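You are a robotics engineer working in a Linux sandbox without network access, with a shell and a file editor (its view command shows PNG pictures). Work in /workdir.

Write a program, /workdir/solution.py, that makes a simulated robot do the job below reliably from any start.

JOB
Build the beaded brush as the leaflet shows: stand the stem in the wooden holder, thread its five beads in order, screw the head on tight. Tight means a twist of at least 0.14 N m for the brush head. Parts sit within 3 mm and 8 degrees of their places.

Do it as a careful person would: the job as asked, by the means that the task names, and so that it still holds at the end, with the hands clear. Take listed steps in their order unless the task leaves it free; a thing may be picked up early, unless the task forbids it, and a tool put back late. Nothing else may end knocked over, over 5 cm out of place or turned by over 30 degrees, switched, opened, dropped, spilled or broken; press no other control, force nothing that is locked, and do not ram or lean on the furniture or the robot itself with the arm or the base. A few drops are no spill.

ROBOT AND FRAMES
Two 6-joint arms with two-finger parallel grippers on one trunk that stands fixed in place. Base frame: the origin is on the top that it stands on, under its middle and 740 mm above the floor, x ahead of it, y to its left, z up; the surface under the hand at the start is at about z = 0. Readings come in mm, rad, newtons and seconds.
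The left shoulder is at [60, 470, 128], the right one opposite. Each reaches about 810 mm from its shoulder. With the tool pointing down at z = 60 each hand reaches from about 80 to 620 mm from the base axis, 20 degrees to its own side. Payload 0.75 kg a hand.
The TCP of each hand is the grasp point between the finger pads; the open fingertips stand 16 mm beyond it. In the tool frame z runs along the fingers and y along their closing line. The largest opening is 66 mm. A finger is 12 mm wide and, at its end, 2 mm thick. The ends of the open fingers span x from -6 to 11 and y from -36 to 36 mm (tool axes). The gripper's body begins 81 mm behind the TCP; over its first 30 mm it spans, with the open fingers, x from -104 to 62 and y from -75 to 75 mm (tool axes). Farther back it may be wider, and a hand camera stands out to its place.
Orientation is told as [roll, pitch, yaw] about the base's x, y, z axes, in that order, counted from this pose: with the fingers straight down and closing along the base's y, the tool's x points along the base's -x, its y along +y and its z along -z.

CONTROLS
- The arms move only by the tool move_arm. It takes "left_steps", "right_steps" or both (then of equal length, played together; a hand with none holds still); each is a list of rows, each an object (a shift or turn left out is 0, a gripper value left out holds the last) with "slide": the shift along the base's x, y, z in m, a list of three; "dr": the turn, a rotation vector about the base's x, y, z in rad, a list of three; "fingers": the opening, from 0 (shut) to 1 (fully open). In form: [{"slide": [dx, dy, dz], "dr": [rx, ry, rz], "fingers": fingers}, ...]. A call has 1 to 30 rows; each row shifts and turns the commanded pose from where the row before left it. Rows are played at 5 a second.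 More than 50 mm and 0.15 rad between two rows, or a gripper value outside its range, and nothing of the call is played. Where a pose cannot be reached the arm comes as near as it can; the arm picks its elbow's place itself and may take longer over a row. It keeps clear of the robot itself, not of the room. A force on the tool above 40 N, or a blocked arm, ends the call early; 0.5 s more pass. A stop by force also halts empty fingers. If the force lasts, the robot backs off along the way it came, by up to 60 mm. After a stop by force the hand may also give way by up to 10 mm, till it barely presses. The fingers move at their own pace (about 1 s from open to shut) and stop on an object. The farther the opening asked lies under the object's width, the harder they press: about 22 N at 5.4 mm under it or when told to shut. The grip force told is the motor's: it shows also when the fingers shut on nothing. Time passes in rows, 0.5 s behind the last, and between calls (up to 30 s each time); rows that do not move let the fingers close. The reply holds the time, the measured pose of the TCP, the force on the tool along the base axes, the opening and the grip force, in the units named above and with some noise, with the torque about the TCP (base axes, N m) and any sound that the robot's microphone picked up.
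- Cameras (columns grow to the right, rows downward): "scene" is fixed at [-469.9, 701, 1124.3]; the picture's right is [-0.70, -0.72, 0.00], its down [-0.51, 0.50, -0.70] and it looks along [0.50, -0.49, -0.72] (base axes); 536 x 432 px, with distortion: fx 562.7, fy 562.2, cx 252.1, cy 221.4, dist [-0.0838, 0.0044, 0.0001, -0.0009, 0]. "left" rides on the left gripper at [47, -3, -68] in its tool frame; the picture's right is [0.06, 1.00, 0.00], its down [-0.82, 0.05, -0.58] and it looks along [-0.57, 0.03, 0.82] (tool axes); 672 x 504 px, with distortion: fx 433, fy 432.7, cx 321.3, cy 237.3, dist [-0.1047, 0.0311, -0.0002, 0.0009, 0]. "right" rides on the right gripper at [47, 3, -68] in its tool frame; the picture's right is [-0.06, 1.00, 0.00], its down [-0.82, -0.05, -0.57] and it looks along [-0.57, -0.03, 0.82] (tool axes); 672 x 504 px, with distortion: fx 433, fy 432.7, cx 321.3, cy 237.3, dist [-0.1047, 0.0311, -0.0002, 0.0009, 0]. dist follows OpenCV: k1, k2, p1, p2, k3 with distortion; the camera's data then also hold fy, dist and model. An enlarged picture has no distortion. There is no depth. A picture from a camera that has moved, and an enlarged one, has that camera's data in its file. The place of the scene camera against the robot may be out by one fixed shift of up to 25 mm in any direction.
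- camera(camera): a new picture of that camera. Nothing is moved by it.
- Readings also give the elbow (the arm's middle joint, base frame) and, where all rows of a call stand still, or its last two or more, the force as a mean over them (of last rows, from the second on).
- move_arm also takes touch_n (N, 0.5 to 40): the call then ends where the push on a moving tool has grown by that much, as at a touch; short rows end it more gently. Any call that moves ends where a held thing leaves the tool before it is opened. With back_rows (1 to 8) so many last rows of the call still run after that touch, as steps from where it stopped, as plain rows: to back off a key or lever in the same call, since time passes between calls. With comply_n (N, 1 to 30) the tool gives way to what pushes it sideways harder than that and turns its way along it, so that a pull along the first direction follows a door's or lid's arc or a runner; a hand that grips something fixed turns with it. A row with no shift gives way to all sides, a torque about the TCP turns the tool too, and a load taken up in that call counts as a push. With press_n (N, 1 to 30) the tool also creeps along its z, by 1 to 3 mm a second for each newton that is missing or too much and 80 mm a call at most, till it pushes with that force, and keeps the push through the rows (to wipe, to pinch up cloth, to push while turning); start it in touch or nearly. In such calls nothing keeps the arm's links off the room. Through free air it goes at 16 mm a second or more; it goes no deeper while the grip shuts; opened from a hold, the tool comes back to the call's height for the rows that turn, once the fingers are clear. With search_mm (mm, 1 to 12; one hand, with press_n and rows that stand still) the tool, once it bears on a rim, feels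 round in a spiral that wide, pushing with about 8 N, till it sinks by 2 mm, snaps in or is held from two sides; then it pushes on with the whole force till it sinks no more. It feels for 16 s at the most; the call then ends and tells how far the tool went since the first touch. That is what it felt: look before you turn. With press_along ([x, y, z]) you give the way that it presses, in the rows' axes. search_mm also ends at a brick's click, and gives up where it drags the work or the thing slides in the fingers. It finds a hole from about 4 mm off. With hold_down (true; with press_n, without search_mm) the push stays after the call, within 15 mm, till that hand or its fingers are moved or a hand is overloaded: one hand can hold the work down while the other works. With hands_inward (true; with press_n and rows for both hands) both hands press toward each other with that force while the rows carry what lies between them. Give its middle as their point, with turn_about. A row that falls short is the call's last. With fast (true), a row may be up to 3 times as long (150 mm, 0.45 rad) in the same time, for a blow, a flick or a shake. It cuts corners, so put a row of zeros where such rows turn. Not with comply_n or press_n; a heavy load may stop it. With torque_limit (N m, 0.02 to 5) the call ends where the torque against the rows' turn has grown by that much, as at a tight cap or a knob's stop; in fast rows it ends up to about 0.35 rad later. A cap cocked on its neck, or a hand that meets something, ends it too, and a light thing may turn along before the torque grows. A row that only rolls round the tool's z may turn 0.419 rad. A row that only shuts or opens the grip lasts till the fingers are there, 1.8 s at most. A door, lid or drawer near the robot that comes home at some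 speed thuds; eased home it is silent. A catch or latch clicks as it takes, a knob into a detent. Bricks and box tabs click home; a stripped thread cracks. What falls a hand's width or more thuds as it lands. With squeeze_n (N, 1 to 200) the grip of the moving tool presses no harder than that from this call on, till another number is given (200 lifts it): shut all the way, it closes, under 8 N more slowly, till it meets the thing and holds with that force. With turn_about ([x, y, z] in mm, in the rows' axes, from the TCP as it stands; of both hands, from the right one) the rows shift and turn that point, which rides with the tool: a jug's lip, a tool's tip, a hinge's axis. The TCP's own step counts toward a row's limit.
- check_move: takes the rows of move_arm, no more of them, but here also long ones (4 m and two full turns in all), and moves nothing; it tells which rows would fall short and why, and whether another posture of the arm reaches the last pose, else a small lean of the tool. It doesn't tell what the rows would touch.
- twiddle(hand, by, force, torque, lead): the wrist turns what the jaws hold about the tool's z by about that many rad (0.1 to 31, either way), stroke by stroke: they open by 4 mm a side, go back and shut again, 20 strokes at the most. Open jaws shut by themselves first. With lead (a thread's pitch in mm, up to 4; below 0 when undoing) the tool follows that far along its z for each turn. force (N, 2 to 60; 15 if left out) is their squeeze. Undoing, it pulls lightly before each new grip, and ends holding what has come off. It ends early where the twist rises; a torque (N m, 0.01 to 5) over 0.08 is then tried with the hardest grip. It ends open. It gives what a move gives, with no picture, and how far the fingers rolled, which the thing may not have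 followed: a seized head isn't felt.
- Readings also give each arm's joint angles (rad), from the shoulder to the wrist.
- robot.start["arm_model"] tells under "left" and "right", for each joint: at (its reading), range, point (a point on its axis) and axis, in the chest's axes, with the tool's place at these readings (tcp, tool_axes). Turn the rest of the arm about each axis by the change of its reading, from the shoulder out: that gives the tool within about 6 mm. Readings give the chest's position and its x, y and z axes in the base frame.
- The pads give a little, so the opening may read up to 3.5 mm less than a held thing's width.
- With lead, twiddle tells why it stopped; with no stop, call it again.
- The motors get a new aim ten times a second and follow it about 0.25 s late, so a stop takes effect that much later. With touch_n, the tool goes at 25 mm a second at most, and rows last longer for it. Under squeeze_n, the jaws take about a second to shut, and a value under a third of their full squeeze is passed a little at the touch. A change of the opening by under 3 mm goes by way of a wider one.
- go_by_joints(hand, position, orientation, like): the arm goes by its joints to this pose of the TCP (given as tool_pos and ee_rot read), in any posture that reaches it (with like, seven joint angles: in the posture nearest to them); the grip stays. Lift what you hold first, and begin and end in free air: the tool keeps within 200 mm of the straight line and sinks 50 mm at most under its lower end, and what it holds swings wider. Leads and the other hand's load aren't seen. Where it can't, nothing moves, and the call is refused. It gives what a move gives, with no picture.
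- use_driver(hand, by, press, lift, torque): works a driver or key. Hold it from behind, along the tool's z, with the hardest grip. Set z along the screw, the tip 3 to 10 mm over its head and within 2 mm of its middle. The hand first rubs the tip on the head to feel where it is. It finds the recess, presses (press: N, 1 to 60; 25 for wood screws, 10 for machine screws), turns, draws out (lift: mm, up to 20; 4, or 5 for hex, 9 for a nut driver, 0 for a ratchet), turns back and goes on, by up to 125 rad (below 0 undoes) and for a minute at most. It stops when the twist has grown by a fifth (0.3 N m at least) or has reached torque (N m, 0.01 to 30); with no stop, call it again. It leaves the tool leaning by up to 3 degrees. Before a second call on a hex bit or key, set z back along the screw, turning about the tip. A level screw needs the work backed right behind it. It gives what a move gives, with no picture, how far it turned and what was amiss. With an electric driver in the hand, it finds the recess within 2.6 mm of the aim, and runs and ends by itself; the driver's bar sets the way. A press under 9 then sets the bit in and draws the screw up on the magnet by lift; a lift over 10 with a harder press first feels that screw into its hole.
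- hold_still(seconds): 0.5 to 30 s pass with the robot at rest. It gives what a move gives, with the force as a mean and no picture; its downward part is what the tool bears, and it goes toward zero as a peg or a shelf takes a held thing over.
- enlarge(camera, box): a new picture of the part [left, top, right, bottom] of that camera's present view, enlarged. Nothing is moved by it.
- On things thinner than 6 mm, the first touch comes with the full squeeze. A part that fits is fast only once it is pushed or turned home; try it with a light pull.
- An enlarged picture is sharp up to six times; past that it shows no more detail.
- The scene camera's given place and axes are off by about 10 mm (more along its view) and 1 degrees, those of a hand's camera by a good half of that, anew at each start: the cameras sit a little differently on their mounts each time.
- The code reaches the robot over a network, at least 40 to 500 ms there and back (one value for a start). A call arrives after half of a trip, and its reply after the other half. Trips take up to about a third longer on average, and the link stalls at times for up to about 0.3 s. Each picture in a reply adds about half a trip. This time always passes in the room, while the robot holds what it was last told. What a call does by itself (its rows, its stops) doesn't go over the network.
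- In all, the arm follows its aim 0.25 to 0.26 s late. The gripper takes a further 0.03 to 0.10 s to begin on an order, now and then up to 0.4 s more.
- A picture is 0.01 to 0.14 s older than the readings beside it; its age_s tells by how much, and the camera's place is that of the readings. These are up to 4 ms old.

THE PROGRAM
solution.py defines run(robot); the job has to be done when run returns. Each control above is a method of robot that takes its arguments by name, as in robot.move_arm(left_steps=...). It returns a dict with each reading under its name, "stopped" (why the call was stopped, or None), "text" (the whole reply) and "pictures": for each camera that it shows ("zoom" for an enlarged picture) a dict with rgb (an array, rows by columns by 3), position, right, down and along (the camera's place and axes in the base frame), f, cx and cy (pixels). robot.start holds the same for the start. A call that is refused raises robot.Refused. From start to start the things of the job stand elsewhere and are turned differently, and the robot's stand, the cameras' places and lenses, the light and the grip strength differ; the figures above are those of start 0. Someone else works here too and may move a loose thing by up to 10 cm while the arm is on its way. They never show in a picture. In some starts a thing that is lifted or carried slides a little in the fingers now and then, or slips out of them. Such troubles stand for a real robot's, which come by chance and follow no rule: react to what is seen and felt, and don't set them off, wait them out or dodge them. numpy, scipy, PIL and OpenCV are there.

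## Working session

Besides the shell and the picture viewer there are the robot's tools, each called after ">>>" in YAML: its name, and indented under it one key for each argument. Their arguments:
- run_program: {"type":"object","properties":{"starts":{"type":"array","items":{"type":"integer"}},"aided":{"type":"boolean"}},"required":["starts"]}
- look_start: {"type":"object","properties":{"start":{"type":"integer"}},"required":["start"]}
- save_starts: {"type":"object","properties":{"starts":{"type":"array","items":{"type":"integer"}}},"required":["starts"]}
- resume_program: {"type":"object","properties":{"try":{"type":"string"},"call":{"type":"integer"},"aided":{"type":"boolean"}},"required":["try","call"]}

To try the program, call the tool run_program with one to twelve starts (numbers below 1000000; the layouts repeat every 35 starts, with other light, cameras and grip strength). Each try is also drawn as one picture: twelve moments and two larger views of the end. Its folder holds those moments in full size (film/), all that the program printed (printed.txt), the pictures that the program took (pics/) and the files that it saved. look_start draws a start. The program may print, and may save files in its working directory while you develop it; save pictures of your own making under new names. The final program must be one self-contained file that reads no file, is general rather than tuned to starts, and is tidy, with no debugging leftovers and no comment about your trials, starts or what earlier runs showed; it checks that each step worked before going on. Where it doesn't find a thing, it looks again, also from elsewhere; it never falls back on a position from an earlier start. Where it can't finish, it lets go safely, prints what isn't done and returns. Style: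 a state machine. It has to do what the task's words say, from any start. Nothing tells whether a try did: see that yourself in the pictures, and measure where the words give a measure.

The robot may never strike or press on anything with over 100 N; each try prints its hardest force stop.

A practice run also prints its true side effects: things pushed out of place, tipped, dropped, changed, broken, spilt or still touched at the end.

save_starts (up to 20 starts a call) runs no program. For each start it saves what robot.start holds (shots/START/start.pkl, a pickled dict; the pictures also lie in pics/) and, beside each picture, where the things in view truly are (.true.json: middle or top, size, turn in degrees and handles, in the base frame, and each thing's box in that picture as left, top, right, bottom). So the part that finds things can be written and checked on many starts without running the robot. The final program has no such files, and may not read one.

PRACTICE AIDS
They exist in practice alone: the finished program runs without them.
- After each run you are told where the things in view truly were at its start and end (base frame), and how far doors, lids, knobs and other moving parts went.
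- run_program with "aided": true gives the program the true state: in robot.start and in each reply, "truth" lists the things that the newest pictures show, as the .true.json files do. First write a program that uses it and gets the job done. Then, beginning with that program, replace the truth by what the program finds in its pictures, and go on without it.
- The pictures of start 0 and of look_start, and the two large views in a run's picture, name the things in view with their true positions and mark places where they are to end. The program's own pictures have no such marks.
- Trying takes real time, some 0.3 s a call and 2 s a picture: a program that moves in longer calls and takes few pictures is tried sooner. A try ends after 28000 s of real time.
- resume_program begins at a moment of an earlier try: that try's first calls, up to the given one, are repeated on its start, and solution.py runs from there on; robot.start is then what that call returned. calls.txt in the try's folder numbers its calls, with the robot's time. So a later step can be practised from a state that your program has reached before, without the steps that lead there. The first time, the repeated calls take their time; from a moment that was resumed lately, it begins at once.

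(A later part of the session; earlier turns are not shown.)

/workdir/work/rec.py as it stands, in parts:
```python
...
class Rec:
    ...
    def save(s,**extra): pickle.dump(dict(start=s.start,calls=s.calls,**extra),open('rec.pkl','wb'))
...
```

>>> run_program:
  starts: [2124,2125,2126,2127,2128,2129]

```text
start 2124: the program ran to its end; ended at 829 s after 553 calls; force stops 0; side effects: none; picture: runs/059_start2124/film.png
truly, at the start (base frame, mm): brush stem middle [280.0, -166.0, 68.0], turned -92.0 degrees; teal bead middle [128.0, -41.0, 9.0], turned 9.0 degrees; white bead middle [300.0, -77.0, 7.0], turned 77.0 degrees; gold bead middle [107.0, 173.0, 6.0], turned -86.0 degrees; purple bead middle [74.0, 297.0, 9.0], turned -99.0 degrees; brush head middle [192.0, 57.0, 35.0], turned -77.0 degrees; leaflet middle [466.0, -107.0, 133.0], turned -100.0 degrees; parts board middle [278.0, -196.0, 12.0], turned -92.0 degrees; orange bead middle [245.0, 260.0, 19.0], turned -90.0 degrees; parts board middle [220.0, 210.0, 9.0], turned -90.0 degrees; black bead middle [195.0, 235.0, 17.0], turned -90.0 degrees
truly, at the end (base frame, mm): brush stem middle [230.0, 0.0, 72.0], turned -34.0 degrees; teal bead middle [230.0, 0.0, 55.0], turned -2.0 degrees; white bead middle [230.0, 0.0, 70.0], turned 64.0 degrees; pink bead middle [230.0, -1.0, 87.0], turned -48.0 degrees; gold bead middle [230.0, -1.0, 103.0], turned -108.0 degrees; purple bead middle [230.0, -1.0, 118.0], turned 155.0 degrees; brush head middle [230.0, 0.0, 161.0], turned -153.0 degrees; orange bead middle [245.0, 260.0, 19.0], turned -90.0 degrees; black bead middle [195.0, 235.0, 17.0], turned -90.0 degrees; parts board middle [220.0, 210.0, 9.0], turned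 -90.0 degrees; parts board middle [278.0, -196.0, 12.0], turned -92.0 degrees
The brush is built.

start 2125: the program ran to its end; ended at 857 s after 579 calls; force stops 0; side effects: none; picture: runs/059_start2125/film.png
truly, at the start (base frame, mm): brush stem middle [231.0, -239.0, 68.0], turned -67.0 degrees; teal bead middle [470.0, 90.0, 9.0], turned 109.0 degrees; white bead middle [339.0, -32.0, 7.0], turned 76.0 degrees; pink bead middle [110.0, -43.0, 10.0], turned -133.0 degrees; gold bead middle [410.0, -220.0, 6.0], turned 127.0 degrees; purple bead middle [183.0, -153.0, 9.0], turned 111.0 degrees; brush head middle [230.0, -35.0, 35.0], turned -170.0 degrees; parts board middle [243.0, -267.0, 12.0], turned -67.0 degrees; leaflet middle [563.0, -167.0, 133.0], turned -84.0 degrees; orange bead middle [295.0, 160.0, 19.0], turned -90.0 degrees; black bead middle [245.0, 135.0, 17.0], turned -90.0 degrees; parts board middle [270.0, 110.0, 9.0], turned -90.0 degrees
truly, at the end (base frame, mm): brush stem middle [280.0, -100.0, 72.0], turned 89.0 degrees; teal bead middle [280.0, -100.0, 55.0], turned 106.0 degrees; white bead middle [279.0, -100.0, 70.0], turned -25.0 degrees; pink bead middle [279.0, -100.0, 87.0], turned 148.0 degrees; gold bead middle [279.0, -100.0, 103.0], turned 88.0 degrees; purple bead middle [279.0, -100.0, 118.0], turned 130.0 degrees; brush head middle [280.0, -100.0, 161.0], turned -175.0 degrees; parts board middle [243.0, -267.0, 12.0], turned -66.0 degrees; orange bead middle [295.0, 160.0, 19.0], turned -90.0 degrees; black bead middle [245.0, 135.0, 17.0], turned -90.0 degrees
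The brush is built.

start 2126: the program ran to its end; ended at 749 s after 572 calls; force stops 0; side effects: none; picture: runs/059_start2126/film.png
truly, at the start (base frame, mm): brush stem middle [315.0, -253.0, 68.0], turned -90.0 degrees; teal bead middle [125.0, -114.0, 9.0], turned -108.0 degrees; white bead middle [99.0, -48.0, 7.0], turned -111.0 degrees; pink bead middle [171.0, 224.0, 10.0], turned -6.0 degrees; gold bead middle [166.0, 16.0, 6.0], turned -17.0 degrees; purple bead middle [370.0, -30.0, 9.0], turned 86.0 degrees; brush head middle [204.0, -180.0, 35.0], turned -25.0 degrees; parts board middle [315.0, -283.0, 12.0], turned -90.0 degrees; orange bead middle [320.0, 150.0, 19.0], turned -80.0 degrees; black bead middle [275.0, 117.0, 17.0], turned -80.0 degrees; parts board middle [304.0, 96.0, 9.0], turned -80.0 degrees
truly, at the end (base frame, mm): brush stem middle [280.0, -100.0, 72.0], turned 147.0 degrees; teal bead middle [279.0, -100.0, 55.0], turned -69.0 degrees; white bead middle [280.0, -100.0, 70.0], turned -180.0 degrees; pink bead middle [280.0, -101.0, 87.0], turned -139.0 degrees; gold bead middle [279.0, -100.0, 103.0], turned -72.0 degrees; purple bead middle [280.0, -100.0, 118.0], turned 3.0 degrees; brush head middle [280.0, -100.0, 161.0], turned -113.0 degrees; parts board middle [315.0, -283.0, 12.0], turned -90.0 degrees; orange bead middle [320.0, 150.0, 19.0], turned -80.0 degrees
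The brush is built.

start 2127: the program ran to its end; ended at 786 s after 570 calls; force stops 0; side effects: none; picture: runs/059_start2127/film.png
truly, at the start (base frame, mm): brush stem middle [173.0, -285.0, 68.0], turned -122.0 degrees; teal bead middle [263.0, 27.0, 9.0], turned -57.0 degrees; white bead middle [292.0, -73.0, 7.0], turned -75.0 degrees; pink bead middle [254.0, 114.0, 10.0], turned -71.0 degrees; gold bead middle [236.0, -151.0, 6.0], turned 81.0 degrees; purple bead middle [9.0, -99.0, 9.0], turned 50.0 degrees; brush head middle [168.0, -17.0, 18.0], turned 4.0 degrees; leaflet middle [449.0, -217.0, 133.0], turned -94.0 degrees; parts board middle [157.0, -310.0, 12.0], turned -122.0 degrees
truly, at the end (base frame, mm): brush stem middle [180.0, -100.0, 72.0], turned -154.0 degrees; teal bead middle [180.0, -100.0, 55.0], turned 34.0 degrees; white bead middle [180.0, -100.0, 70.0], turned -93.0 degrees; pink bead middle [179.0, -100.0, 87.0], turned 9.0 degrees; gold bead middle [180.0, -100.0, 103.0], turned 16.0 degrees; purple bead middle [180.0, -100.0, 118.0], turned 0.0 degrees; brush head middle [180.0, -100.0, 161.0], turned 53.0 degrees; parts board middle [156.0, -310.0, 12.0], turned -122.0 degrees; leaflet middle [449.0, -217.0, 133.0], turned -94.0 degrees; orange bead middle [195.0, 160.0, 19.0], turned -90.0 degrees; black bead middle [145.0, 135.0, 17.0], turned -90.0 degrees
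The brush is built.

start 2128: the program ran to its end; ended at 1140 s after 612 calls; force stops 0; side effects: none; picture: runs/059_start2128/film.png
truly, at the start (base frame, mm): brush stem middle [143.0, -226.0, 68.0], turned -95.0 degrees; teal bead middle [353.0, 114.0, 9.0], turned 147.0 degrees; white bead middle [116.0, 88.0, 7.0], turned 172.0 degrees; pink bead middle [89.0, -54.0, 10.0], turned 170.0 degrees; gold bead middle [317.0, -4.0, 6.0], turned -173.0 degrees; purple bead middle [133.0, -63.0, 9.0], turned -105.0 degrees; brush head middle [215.0, -217.0, 15.0], turned -81.0 degrees; leaflet middle [505.0, -99.0, 133.0], turned -90.0 degrees; parts board middle [220.0, 160.0, 9.0], turned -90.0 degrees; black bead middle [195.0, 185.0, 17.0], turned -90.0 degrees; orange bead middle [245.0, 210.0, 19.0], turned -90.0 degrees; parts board middle [141.0, -256.0, 12.0], turned -95.0 degrees
truly, at the end (base frame, mm): brush stem middle [230.0, -50.0, 72.0], turned 26.0 degrees; teal bead middle [230.0, -50.0, 55.0], turned 89.0 degrees; white bead middle [230.0, -50.0, 70.0], turned 135.0 degrees; pink bead middle [230.0, -49.0, 87.0], turned 40.0 degrees; gold bead middle [229.0, -50.0, 103.0], turned 163.0 degrees; purple bead middle [230.0, -49.0, 118.0], turned -150.0 degrees; brush head middle [230.0, -50.0, 161.0], turned -21.0 degrees; parts board middle [140.0, -256.0, 12.0], turned -94.0 degrees; orange bead middle [245.0, 210.0, 19.0], turned -90.0 degrees; black bead middle [195.0, 185.0, 17.0], turned -90.0 degrees; parts board middle [220.0, 160.0, 9.0], turned -90.0 degrees
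head: it did not go in
The brush is built.

start 2129: the program ran to its end; ended at 898 s after 646 calls; force stops 0; side effects: none; picture: runs/059_start2129/film.png
truly, at the start (base frame, mm): brush stem middle [59.0, -159.0, 68.0], turned -68.0 degrees; teal bead middle [262.0, 14.0, 9.0], turned 117.0 degrees; white bead middle [8.0, 179.0, 7.0], turned 0.0 degrees; pink bead middle [-23.0, 105.0, 10.0], turned -116.0 degrees; gold bead middle [73.0, 141.0, 6.0], turned -85.0 degrees; purple bead middle [92.0, 67.0, 9.0], turned -76.0 degrees; brush head middle [243.0, -127.0, 35.0], turned -78.0 degrees; leaflet middle [433.0, -121.0, 133.0], turned -93.0 degrees; orange bead middle [195.0, 260.0, 19.0], turned -90.0 degrees; parts board middle [170.0, 210.0, 9.0], turned -90.0 degrees; black bead middle [145.0, 235.0, 17.0], turned -90.0 degrees; parts board middle [70.0, -187.0, 12.0], turned -68.0 degrees
truly, at the end (base frame, mm): brush stem middle [180.0, 0.0, 72.0], turned -34.0 degrees; teal bead middle [180.0, -1.0, 55.0], turned 127.0 degrees; white bead middle [180.0, 0.0, 70.0], turned -5.0 degrees; pink bead middle [181.0, 0.0, 87.0], turned -140.0 degrees; gold bead middle [181.0, 0.0, 103.0], turned -148.0 degrees; purple bead middle [180.0, -1.0, 118.0], turned -29.0 degrees; brush head middle [180.0, 0.0, 161.0], turned -141.0 degrees; orange bead middle [195.0, 260.0, 19.0], turned -90.0 degrees; black bead middle [145.0, 235.0, 17.0], turned -90.0 degrees; parts board middle [170.0, 210.0, 9.0], turned -90.0 degrees; parts board middle [70.0, -186.0, 12.0], turned -68.0 degrees
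gold bead: looking again
The brush is built.
```

```bash
cd /workdir && md5sum solution.py work/solution_v2.py && wc -l solution.py && python3 -m py_compile solution.py && echo ok && grep -n "open(\|np.load\|imwrite\|pickle\|truth" solution.py | head
```

```text
abbb9e3498490e2434bbe39564f2c15a  solution.py
abbb9e3498490e2434bbe39564f2c15a  work/solution_v2.py
2113 solution.py
ok
```

>>> run_program:
  starts: [2130,2131,2132,2133,2134]

```text
start 2130: the program ran to its end; ended at 780 s after 576 calls; force stops 0; side effects: none; picture: runs/060_start2130/film.png
truly, at the start (base frame, mm): brush stem middle [257.0, -257.0, 68.0], turned -94.0 degrees; teal bead middle [340.0, -38.0, 9.0], turned -13.0 degrees; white bead middle [133.0, -212.0, 7.0], turned 115.0 degrees; pink bead middle [108.0, 156.0, 10.0], turned -66.0 degrees; gold bead middle [261.0, -125.0, 6.0], turned -79.0 degrees; purple bead middle [63.0, -54.0, 9.0], turned -66.0 degrees; brush head middle [322.0, 10.0, 15.0], turned -62.0 degrees; leaflet middle [487.0, -82.0, 133.0], turned -93.0 degrees; parts board middle [220.0, 160.0, 9.0], turned -90.0 degrees; black bead middle [195.0, 185.0, 17.0], turned -90.0 degrees; orange bead middle [245.0, 210.0, 19.0], turned -90.0 degrees; parts board middle [255.0, -286.0, 12.0], turned -94.0 degrees
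truly, at the end (base frame, mm): brush stem middle [230.0, -50.0, 72.0], turned -153.0 degrees; teal bead middle [229.0, -50.0, 55.0], turned -32.0 degrees; white bead middle [229.0, -50.0, 70.0], turned 70.0 degrees; pink bead middle [230.0, -50.0, 87.0], turned -126.0 degrees; gold bead middle [229.0, -50.0, 103.0], turned -123.0 degrees; purple bead middle [230.0, -50.0, 118.0], turned 54.0 degrees; brush head middle [230.0, -50.0, 161.0], turned 105.0 degrees; parts board middle [254.0, -287.0, 12.0], turned -93.0 degrees; orange bead middle [245.0, 210.0, 19.0], turned -90.0 degrees; black bead middle [195.0, 185.0, 17.0], turned -90.0 degrees; parts board middle [220.0, 160.0, 9.0], turned -90.0 degrees
The brush is built.

start 2131: the program ran to its end; ended at 851 s after 642 calls; force stops 0; side effects: none; picture: runs/060_start2131/film.png
truly, at the start (base frame, mm): brush stem middle [205.0, -298.0, 68.0], turned -74.0 degrees; teal bead middle [115.0, -63.0, 9.0], turned -129.0 degrees; white bead middle [79.0, 43.0, 7.0], turned -150.0 degrees; pink bead middle [223.0, -173.0, 10.0], turned -26.0 degrees; gold bead middle [131.0, -125.0, 6.0], turned 20.0 degrees; purple bead middle [369.0, -138.0, 9.0], turned -57.0 degrees; brush head middle [166.0, -38.0, 35.0], turned 79.0 degrees; parts board middle [270.0, 110.0, 9.0], turned -90.0 degrees; black bead middle [245.0, 135.0, 17.0], turned -90.0 degrees; orange bead middle [295.0, 160.0, 19.0], turned -90.0 degrees; leaflet middle [533.0, -86.0, 133.0], turned -85.0 degrees; parts board middle [214.0, -327.0, 12.0], turned -74.0 degrees
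truly, at the end (base frame, mm): brush stem middle [280.0, -100.0, 72.0], turned -93.0 degrees; teal bead middle [280.0, -100.0, 55.0], turned -80.0 degrees; white bead middle [280.0, -100.0, 70.0], turned 99.0 degrees; pink bead middle [280.0, -100.0, 87.0], turned -153.0 degrees; gold bead middle [279.0, -100.0, 103.0], turned -122.0 degrees; purple bead middle [279.0, -100.0, 118.0], turned -167.0 degrees; brush head middle [280.0, -100.0, 161.0], turned -11.0 degrees; parts board middle [213.0, -327.0, 12.0], turned -74.0 degrees; orange bead middle [295.0, 160.0, 19.0], turned -90.0 degrees; black bead middle [245.0, 135.0, 17.0], turned -90.0 degrees
stem: it left the fingers
stem: looking again
The brush is built.

start 2132: the program ran to its end; ended at 786 s after 583 calls; force stops 0; side effects: none; picture: runs/060_start2132/film.png
truly, at the start (base frame, mm): brush stem middle [457.0, -211.0, 68.0], turned -118.0 degrees; teal bead middle [395.0, -105.0, 9.0], turned 43.0 degrees; white bead middle [312.0, -196.0, 7.0], turned -8.0 degrees; pink bead middle [479.0, -59.0, 10.0], turned 96.0 degrees; gold bead middle [162.0, -59.0, 6.0], turned 174.0 degrees; purple bead middle [424.0, 29.0, 9.0], turned 102.0 degrees; brush head middle [281.0, -145.0, 35.0], turned 34.0 degrees; parts board middle [443.0, -237.0, 12.0], turned -118.0 degrees; orange bead middle [345.0, 160.0, 19.0], turned -90.0 degrees; black bead middle [295.0, 135.0, 17.0], turned -90.0 degrees; parts board middle [320.0, 110.0, 9.0], turned -90.0 degrees
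truly, at the end (base frame, mm): brush stem middle [330.0, -100.0, 72.0], turned -151.0 degrees; teal bead middle [330.0, -101.0, 55.0], turned 23.0 degrees; white bead middle [330.0, -101.0, 70.0], turned -76.0 degrees; pink bead middle [330.0, -101.0, 87.0], turned 103.0 degrees; gold bead middle [330.0, -101.0, 103.0], turned 133.0 degrees; purple bead middle [330.0, -101.0, 118.0], turned 121.0 degrees; brush head middle [330.0, -100.0, 161.0], turned -24.0 degrees; parts board middle [440.0, -237.0, 12.0], turned -117.0 degrees; orange bead middle [345.0, 160.0, 19.0], turned -90.0 degrees; black bead middle [295.0, 135.0, 17.0], turned -90.0 degrees
The brush is built.

start 2133: the program ran to its end; ended at 880 s after 650 calls; force stops 0; side effects: none; picture: runs/060_start2133/film.png
truly, at the start (base frame, mm): brush stem middle [228.0, -294.0, 68.0], turned -91.0 degrees; teal bead middle [20.0, 224.0, 9.0], turned 30.0 degrees; white bead middle [259.0, -215.0, 7.0], turned 122.0 degrees; pink bead middle [62.0, 269.0, 10.0], turned 15.0 degrees; gold bead middle [194.0, 290.0, 6.0], turned -72.0 degrees; purple bead middle [271.0, 56.0, 9.0], turned 29.0 degrees; brush head middle [65.0, -28.0, 15.0], turned 138.0 degrees; leaflet middle [474.0, -88.0, 133.0], turned -98.0 degrees; orange bead middle [195.0, 160.0, 19.0], turned -90.0 degrees; parts board middle [170.0, 110.0, 9.0], turned -90.0 degrees; black bead middle [145.0, 135.0, 17.0], turned -90.0 degrees; parts board middle [227.0, -324.0, 12.0], turned -91.0 degrees
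truly, at the end (base frame, mm): brush stem middle [180.0, -100.0, 72.0], turned -93.0 degrees; teal bead middle [179.0, -100.0, 55.0], turned -69.0 degrees; white bead middle [179.0, -100.0, 70.0], turned -91.0 degrees; pink bead middle [180.0, -101.0, 87.0], turned -109.0 degrees; gold bead middle [180.0, -100.0, 103.0], turned -156.0 degrees; purple bead middle [180.0, -101.0, 118.0], turned -2.0 degrees; brush head middle [180.0, -100.0, 161.0], turned -93.0 degrees; parts board middle [225.0, -324.0, 12.0], turned -90.0 degrees; orange bead middle [195.0, 160.0, 19.0], turned -90.0 degrees; black bead middle [145.0, 135.0, 17.0], turned -90.0 degrees
The brush is built.

start 2134: the program ran to its end; ended at 792 s after 578 calls; force stops 0; side effects: none; picture: runs/060_start2134/film.png
truly, at the start (base frame, mm): brush stem middle [78.0, -215.0, 68.0], turned -72.0 degrees; teal bead middle [264.0, -64.0, 9.0], turned -85.0 degrees; white bead middle [295.0, -18.0, 7.0], turned -61.0 degrees; pink bead middle [84.0, -120.0, 10.0], turned -100.0 degrees; gold bead middle [76.0, 204.0, 6.0], turned 115.0 degrees; purple bead middle [301.0, 163.0, 9.0], turned 140.0 degrees; brush head middle [265.0, -216.0, 35.0], turned 160.0 degrees; leaflet middle [451.0, -198.0, 133.0], turned -88.0 degrees; parts board middle [170.0, 110.0, 9.0], turned -90.0 degrees; orange bead middle [195.0, 160.0, 19.0], turned -90.0 degrees; black bead middle [145.0, 135.0, 17.0], turned -90.0 degrees; parts board middle [87.0, -244.0, 12.0], turned -72.0 degrees
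truly, at the end (base frame, mm): brush stem middle [180.0, -100.0, 72.0], turned 87.0 degrees; teal bead middle [181.0, -100.0, 55.0], turned -45.0 degrees; white bead middle [181.0, -100.0, 70.0], turned -46.0 degrees; pink bead middle [181.0, -100.0, 87.0], turned -107.0 degrees; gold bead middle [181.0, -100.0, 103.0], turned 43.0 degrees; purple bead middle [180.0, -100.0, 118.0], turned 142.0 degrees; brush head middle [180.0, -100.0, 161.0], turned 156.0 degrees; parts board middle [87.0, -244.0, 12.0], turned -72.0 degrees; leaflet middle [451.0, -198.0, 133.0], turned -88.0 degrees; orange bead middle [195.0, 160.0, 19.0], turned -90.0 degrees
The brush is built.
```

View /workdir/runs/060_start2131/film.png

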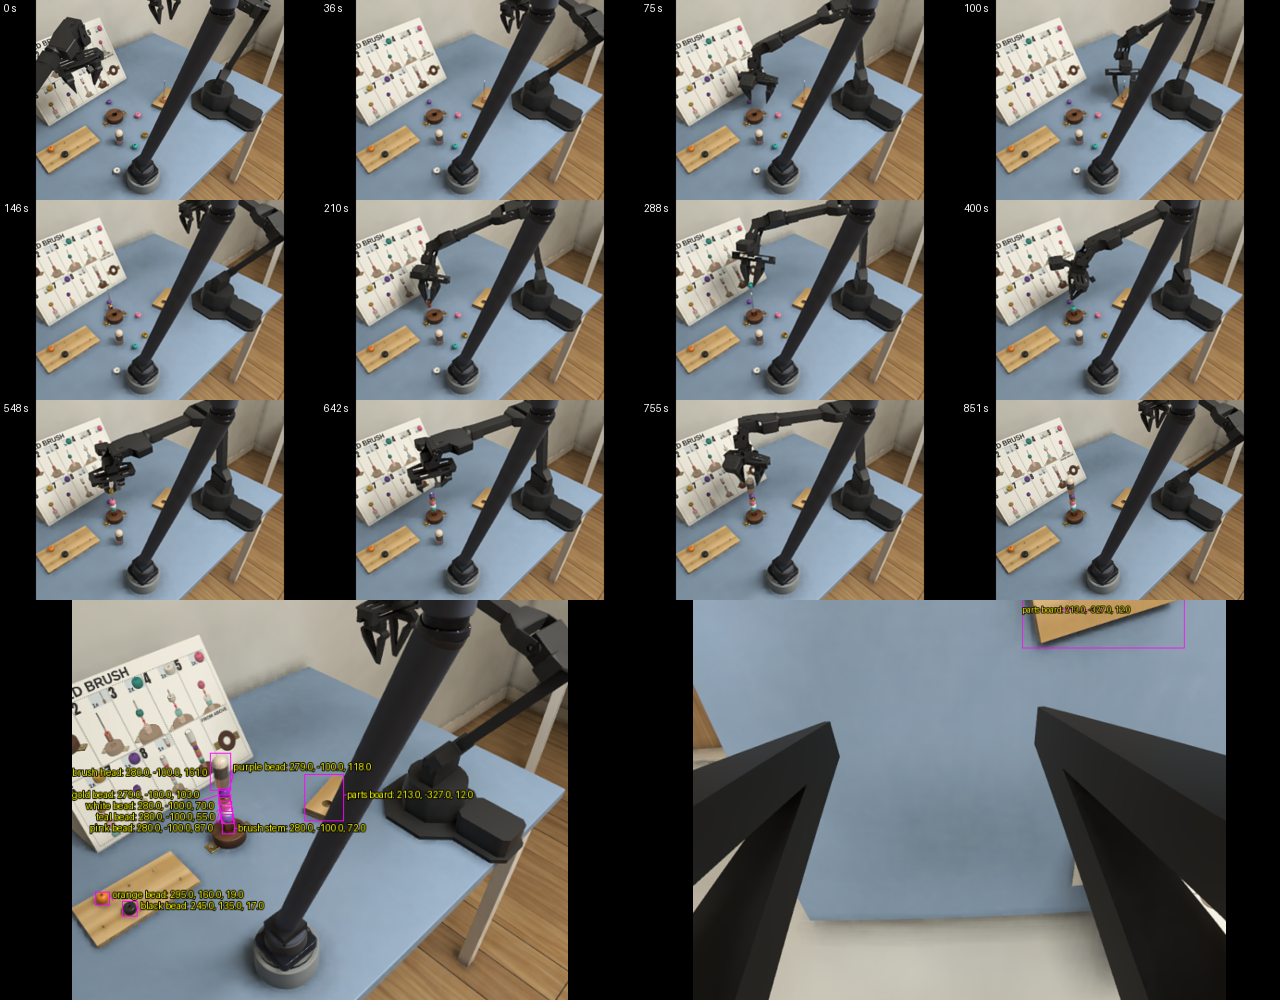

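```bash
cd /workdir && cat runs/060_start2131/printed.txt; sed -n 1,110p runs/060_start2131/calls.txt | cut -c1-200; md5sum solution.py; for d in runs/05[3-9]_* runs/060_*; do n=$(grep -vc "The brush is built" $d/printed.txt); if [ "$n" != "0" ]; then echo "== $d"; cat $d/printed.txt | head -8; fi; done
```

```text
stem: it left the fingers
stem: looking again
The brush is built.
1 1.4 s move_arm
2 3.2 s move_arm
3 5.8 s move_arm
4 8.8 s move_arm
5 10.3 s move_arm
6 10.4 s camera
7 12.3 s move_arm
8 12.4 s camera
9 15.2 s move_arm
10 15.3 s camera
11 17.6 s move_arm
12 17.7 s camera
13 19.7 s move_arm
14 19.8 s camera
15 22.8 s move_arm
16 22.9 s camera
17 26.4 s move_arm
18 26.5 s camera
19 29.3 s move_arm
20 29.4 s camera
21 32.3 s move_arm
22 34.2 s move_arm
23 34.3 s camera
24 36.2 s move_arm
25 36.2 s camera
26 39.1 s move_arm
27 39.2 s camera
28 41.4 s move_arm
29 41.5 s camera
30 43.6 s move_arm
31 43.7 s camera
32 46.7 s move_arm
33 46.8 s camera
34 50.3 s move_arm
35 50.4 s camera
36 53.0 s move_arm
37 53.1 s camera
38 56.0 s move_arm
39 62.1 s check_move
40 63.3 s move_arm
41 64.3 s move_arm
42 64.4 s check_move
43 69.0 s move_arm
44 69.1 s camera
45 69.2 s check_move
46 72.0 s move_arm
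47 72.1 s camera
48 72.3 s check_move
49 75.1 s move_arm
50 75.1 s camera
51 76.8 s move_arm
52 76.9 s check_move
53 81.5 s move_arm
54 83.3 s move_arm
55 83.4 s camera
56 83.6 s check_move
57 87.5 s move_arm
58 87.7 s camera
59 87.8 s check_move
60 90.6 s move_arm
61 90.7 s camera
62 91.6 s check_move
63 93.0 s move_arm
64 93.1 s check_move
65 95.1 s move_arm
66 96.3 s move_arm
67 96.4 s enlarge
68 97.8 s move_arm
69 97.9 s enlarge
70 99.5 s move_arm
71 100.9 s move_arm
72 102.1 s move_arm
73 103.3 s move_arm
74 104.5 s move_arm
75 105.9 s move_arm
76 107.8 s move_arm
77 109.4 s move_arm
78 109.5 s enlarge
79 109.9 s check_move
80 112.3 s move_arm
81 113.3 s move_arm
82 114.7 s move_arm
83 116.5 s move_arm
84 117.9 s move_arm
85 118.1 s check_move
86 122.9 s move_arm
87 123.0 s camera
88 123.2 s check_move
89 125.4 s move_arm
90 125.6 s camera
91 125.7 s check_move
92 128.1 s move_arm
93 128.2 s camera
94 128.3 s check_move
95 130.7 s move_arm
96 130.8 s camera
97 131.0 s check_move
98 132.8 s move_arm
99 132.9 s camera
100 133.0 s check_move
101 138.1 s move_arm
102 138.2 s camera
103 138.3 s check_move
104 141.2 s move_arm
105 141.2 s camera
106 141.4 s check_move
107 144.6 s move_arm
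108 145.6 s move_arm
109 145.7 s check_move
110 147.1 s move_arm
abbb9e3498490e2434bbe39564f2c15a  solution.py
== runs/053_start1096
purple bead: the arm was stopped
purple bead: the arm was stopped
The brush is built.
== runs/054_start1096
64 0 4 3 (0, 2, 'left', np.True_, -0.6)
64 35 8 1 (0, 0, 'right', np.True_, 0.6)
64 70 8 1 (0, 0, 'right', np.True_, 0.6)
64 100 6 1 (0, 0, 'right', np.True_, 0.8)
64 125 10 1 (0, 0, 'right', np.True_, 0.8)
74 0 28 1 (0, 0, 'left', np.True_, -0.4)
74 35 37 1 (0, 0, 'right', np.True_, 0.6)
74 70 36 1 (0, 0, 'right', np.True_, 0.6)
== runs/059_start2128
head: it did not go in
The brush is built.
== runs/059_start2129
gold bead: looking again
The brush is built.
== runs/060_start2131
stem: it left the fingers
stem: looking again
The brush is built.
```

```bash
cd /workdir && ls runs/060_start2131/film runs/060_start2131/pics | head -80; sed -n 110,175p runs/060_start2131/calls.txt | tr '\n' ';'; grep -n "left the fingers" solution.py
```

```text
runs/060_start2131/film:
00_0s.png
01_36s.png
02_75s.png
03_100s.png
04_146s.png
05_210s.png
06_288s.png
07_400s.png
08_548s.png
09_642s.png
10_755s.png
11_851s.png

runs/060_start2131/pics:
000_left.json
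000_left.png
000_right.json
000_right.png
000_scene.json
000_scene.png
007_right.json
007_right.png
010_right.json
010_right.png
012_right.json
012_right.png
015_right.json
015_right.png
017_right.json
017_right.png
020_right.json
020_right.png
022_right.json
022_right.png
025_right.json
025_right.png
028_left.json
028_left.png
031_left.json
031_left.png
033_left.json
033_left.png
036_left.json
036_left.png
038_left.json
038_left.png
041_left.json
041_left.png
043_left.json
043_left.png
046_left.json
046_left.png
055_right.json
055_right.png
058_right.json
058_right.png
062_right.json
062_right.png
068_right.json
068_right.png
072_right.json
072_right.png
075_right.json
075_right.png
082_zoom.json
082_zoom.png
084_zoom.json
084_zoom.png
095_zoom.json
095_zoom.png
106_right.json
106_right.png
109_right.json
109_right.png
112_right.json
112_right.png
116_right.json
116_right.png
119_right.json
110 147.1 s move_arm;111 147.4 s camera;112 147.5 s check_move;113 149.1 s move_arm;114 149.2 s camera;115 149.4 s check_move;116 152.2 s move_arm;117 152.3 s camera;118 152.4 s check_move;119 154.6 s move_arm;120 154.7 s camera;121 154.8 s check_move;122 156.8 s move_arm;123 156.9 s camera;124 157.1 s check_move;125 161.9 s move_arm;126 162.0 s camera;127 162.1 s check_move;128 164.7 s move_arm;129 164.8 s camera;130 168.9 s check_move;131 172.1 s move_arm;132 173.1 s move_arm;133 173.2 s check_move;134 177.0 s move_arm;135 177.1 s camera;136 177.2 s check_move;137 180.0 s move_arm;138 180.1 s camera;139 180.2 s check_move;140 183.0 s move_arm;141 183.1 s camera;142 184.0 s check_move;143 185.4 s move_arm;144 185.5 s check_move;145 187.7 s move_arm;146 188.9 s move_arm;147 189.0 s enlarge;148 190.5 s move_arm;149 190.6 s enlarge;150 192.5 s move_arm;151 193.7 s move_arm;152 194.8 s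 move_arm;153 196.0 s move_arm;154 197.2 s move_arm;155 198.4 s move_arm;156 199.6 s move_arm;157 201.0 s move_arm;158 202.8 s move_arm;159 204.4 s move_arm;160 204.5 s enlarge;161 204.9 s check_move;162 206.1 s move_arm;163 207.9 s move_arm;164 208.0 s enlarge;165 209.5 s move_arm;166 209.6 s enlarge;167 211.3 s move_arm;168 211.3 s enlarge;169 213.3 s move_arm;170 213.3 s enlarge;171 214.8 s move_arm;172 216.0 s move_arm;173 217.2 s move_arm;174 218.4 s move_arm;175 219.6 s move_arm;1690:            raise Setback("it left the fingers")
```

```bash
cd /workdir && sed -n 1665,1760p solution.py; python3 - <<'E'
from PIL import Image, ImageDraw
import glob
d='runs/060_start2131/'
fs=[d+'pics/084_zoom.png',d+'pics/095_zoom.png',d+'pics/106_right.png',d+'pics/109_right.png',d+'pics/112_right.png',d+'film/04_146s.png']
W,H=520,400
im=Image.new('RGB',(W*3,H*2))
for i,f in enumerate(fs):
    a=Image.open(f).convert('RGB'); a.thumbnail((W,H)); ImageDraw.Draw(a).text((4,4),f.split('/')[-1],fill=(255,255,0)); im.paste(a,((i%3)*W,(i//3)*H))
im.save('work/slip2131.png')
E
```

```text
                state = self.recover if self.again("setback", 12) else self.finish
        missing = [f"the {name} is not fitted" for name in ORDER if name not in self.fitted]
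        missing += ["the head is not tight"] * (not self.tight)
        print("Not done: " + ", ".join(missing) + "." if missing else "The brush is built.")

    @property
    def part(self):
        return self.in_the_way or ORDER[min(len(self.fitted), len(ORDER) - 1)]

    def again(self, what, most):
        """Count a try with the present part; False once there have been too many."""
        self.tries[self.part, what] += 1
        return self.tries[self.part, what] <= most

    # Moves

    def room(self):
        if self.carrying:
            return Room(self.arm, self.world.solids([self.part]), self.arm.opening,
                        load_balls(self.part, self.grip.hold))
        return Room(self.arm, self.world.solids(), self.arm.opening)

    def must(self, done):
        """Check that a move came to its end, and that a carried part is still there."""
        if self.carrying and not self.arm.holds:
            raise Setback("it left the fingers")
        if not done:
            raise Setback("the arm was stopped")

    def reach(self, goal):
        """Take the arm to a pose by a free way; False if there is none."""
        route = self.room().route(goal)
        if not route or not self.arm.can_follow(route):
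            return False
        for corner in route:
            self.must(self.arm.follow([corner]))
        return True

    def travel(self, goal):
        if not self.reach(goal):
            raise Setback("no free way")

    def swing(self, goal):
        """Take the arm to a pose high over the table, by its joints."""
        self.must(self.arm.follow([self.arm.rig.joints(goal)]))

    def use(self, arm):
        """Go on with an arm; the other one is parked first."""
        if arm is not self.arm:
            self.park()
            self.arm = arm

    def park(self):
        self.travel(station(self.arm, *PARKED))

    def let_go(self, opening):
        self.arm.fingers(opening)
        self.carrying = False

    def roll_left(self, angle):
        """How far clockwise the hand at the head has to roll to stand at an angle from its middle."""
        return SIDE[self.arm.hand] * (self.arm.rig.joints(self.turning.tool(angle))[5] - self.arm.q[5])

    def roll_to(self, angle):
        self.must(self.arm.roll(self.roll_left(angle)))

    def back_off(self):
        """Let go, and draw the hand away from what it was at."""
        arm = self.arm
        self.let_go(max(arm.opening, 50 if self.at_head else 40))
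        if self.at_head:
            self.at_head = False
            self.roll_to(0)
            arm.line(self.turning.tool(back=55), pace=10)
        else:
            arm.line(arm.tool.moved(-30 * arm.tool.axis), pace=10)

    def off_seat(self):
        """How far the part in the fingers is, or last was, beside the plumb line through its seat."""
        return norm((self.arm.tool @ self.grip.hold).p[:2] - self.seat.mouth[:2])

    def draw_out(self):
        """Lift the held part plumb till it is clear of its seat."""
        tool, clear = self.arm.tool, self.seat.tool(self.grip.hold, self.spin, 22)
        self.must(self.arm.line(tool.moved(((clear.p - tool.p) * UP).clip(0)), pace=8))

    def put_down(self):
        """Put the held part on a free spot and back off; False if there is no such spot."""
        arm, goal = self.arm, free_spot(self.world, self.arms, self.grip, self.part, self.rested, self.tried_spots)
        if goal:
            self.tried_spots.append(goal.p)
            self.travel(goal.moved(35 * UP))
            arm.lower(goal, goal.p[2])
            self.world.put(self.part, arm.tool @ self.grip.hold)
            self.let_go(self.grip.opening)
            self.must(arm.line(backed_off(arm.tool)[-1]))
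```

View /workdir/work/slip2131.png

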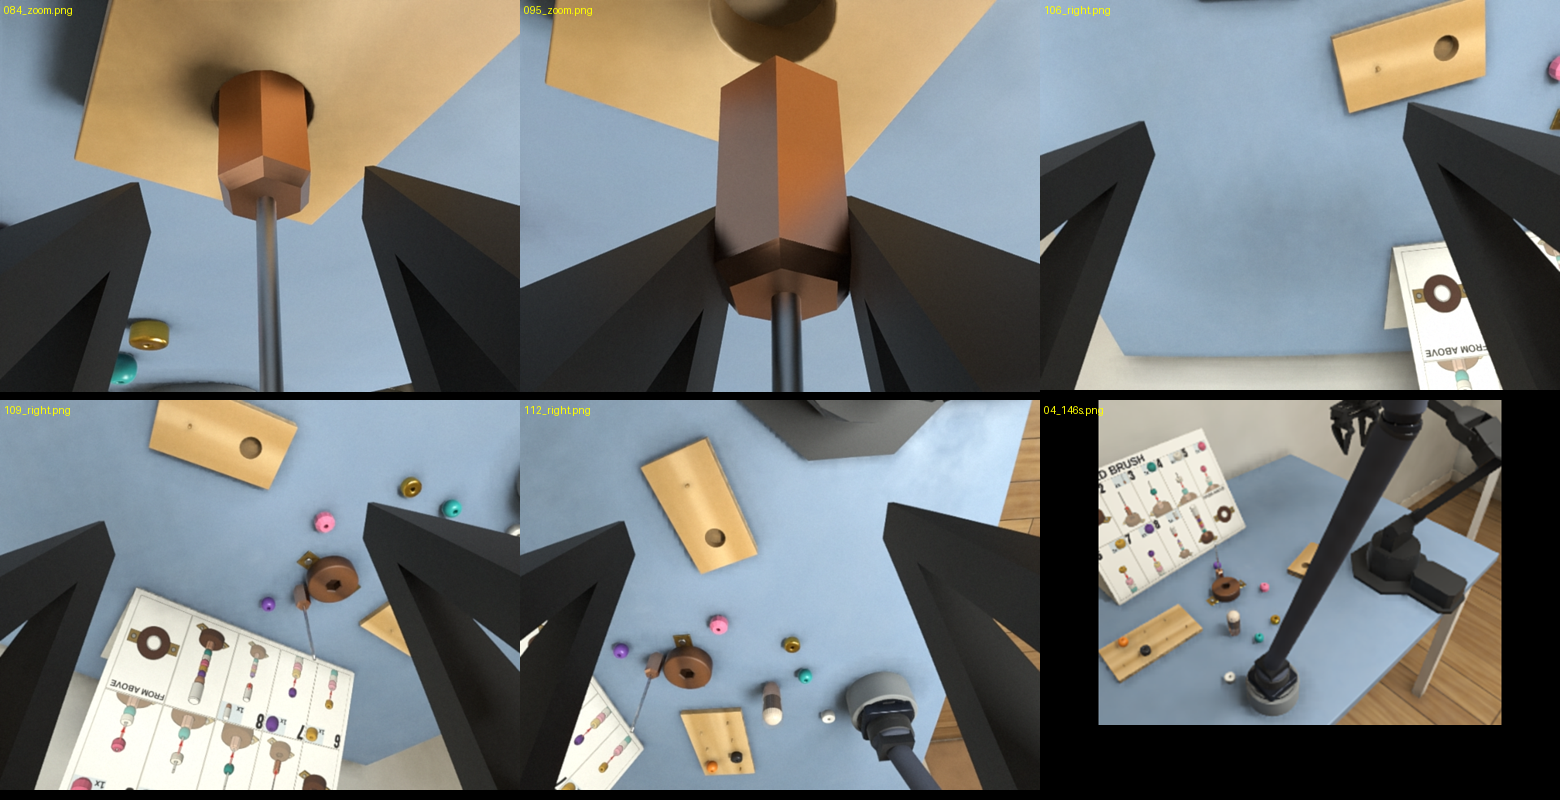

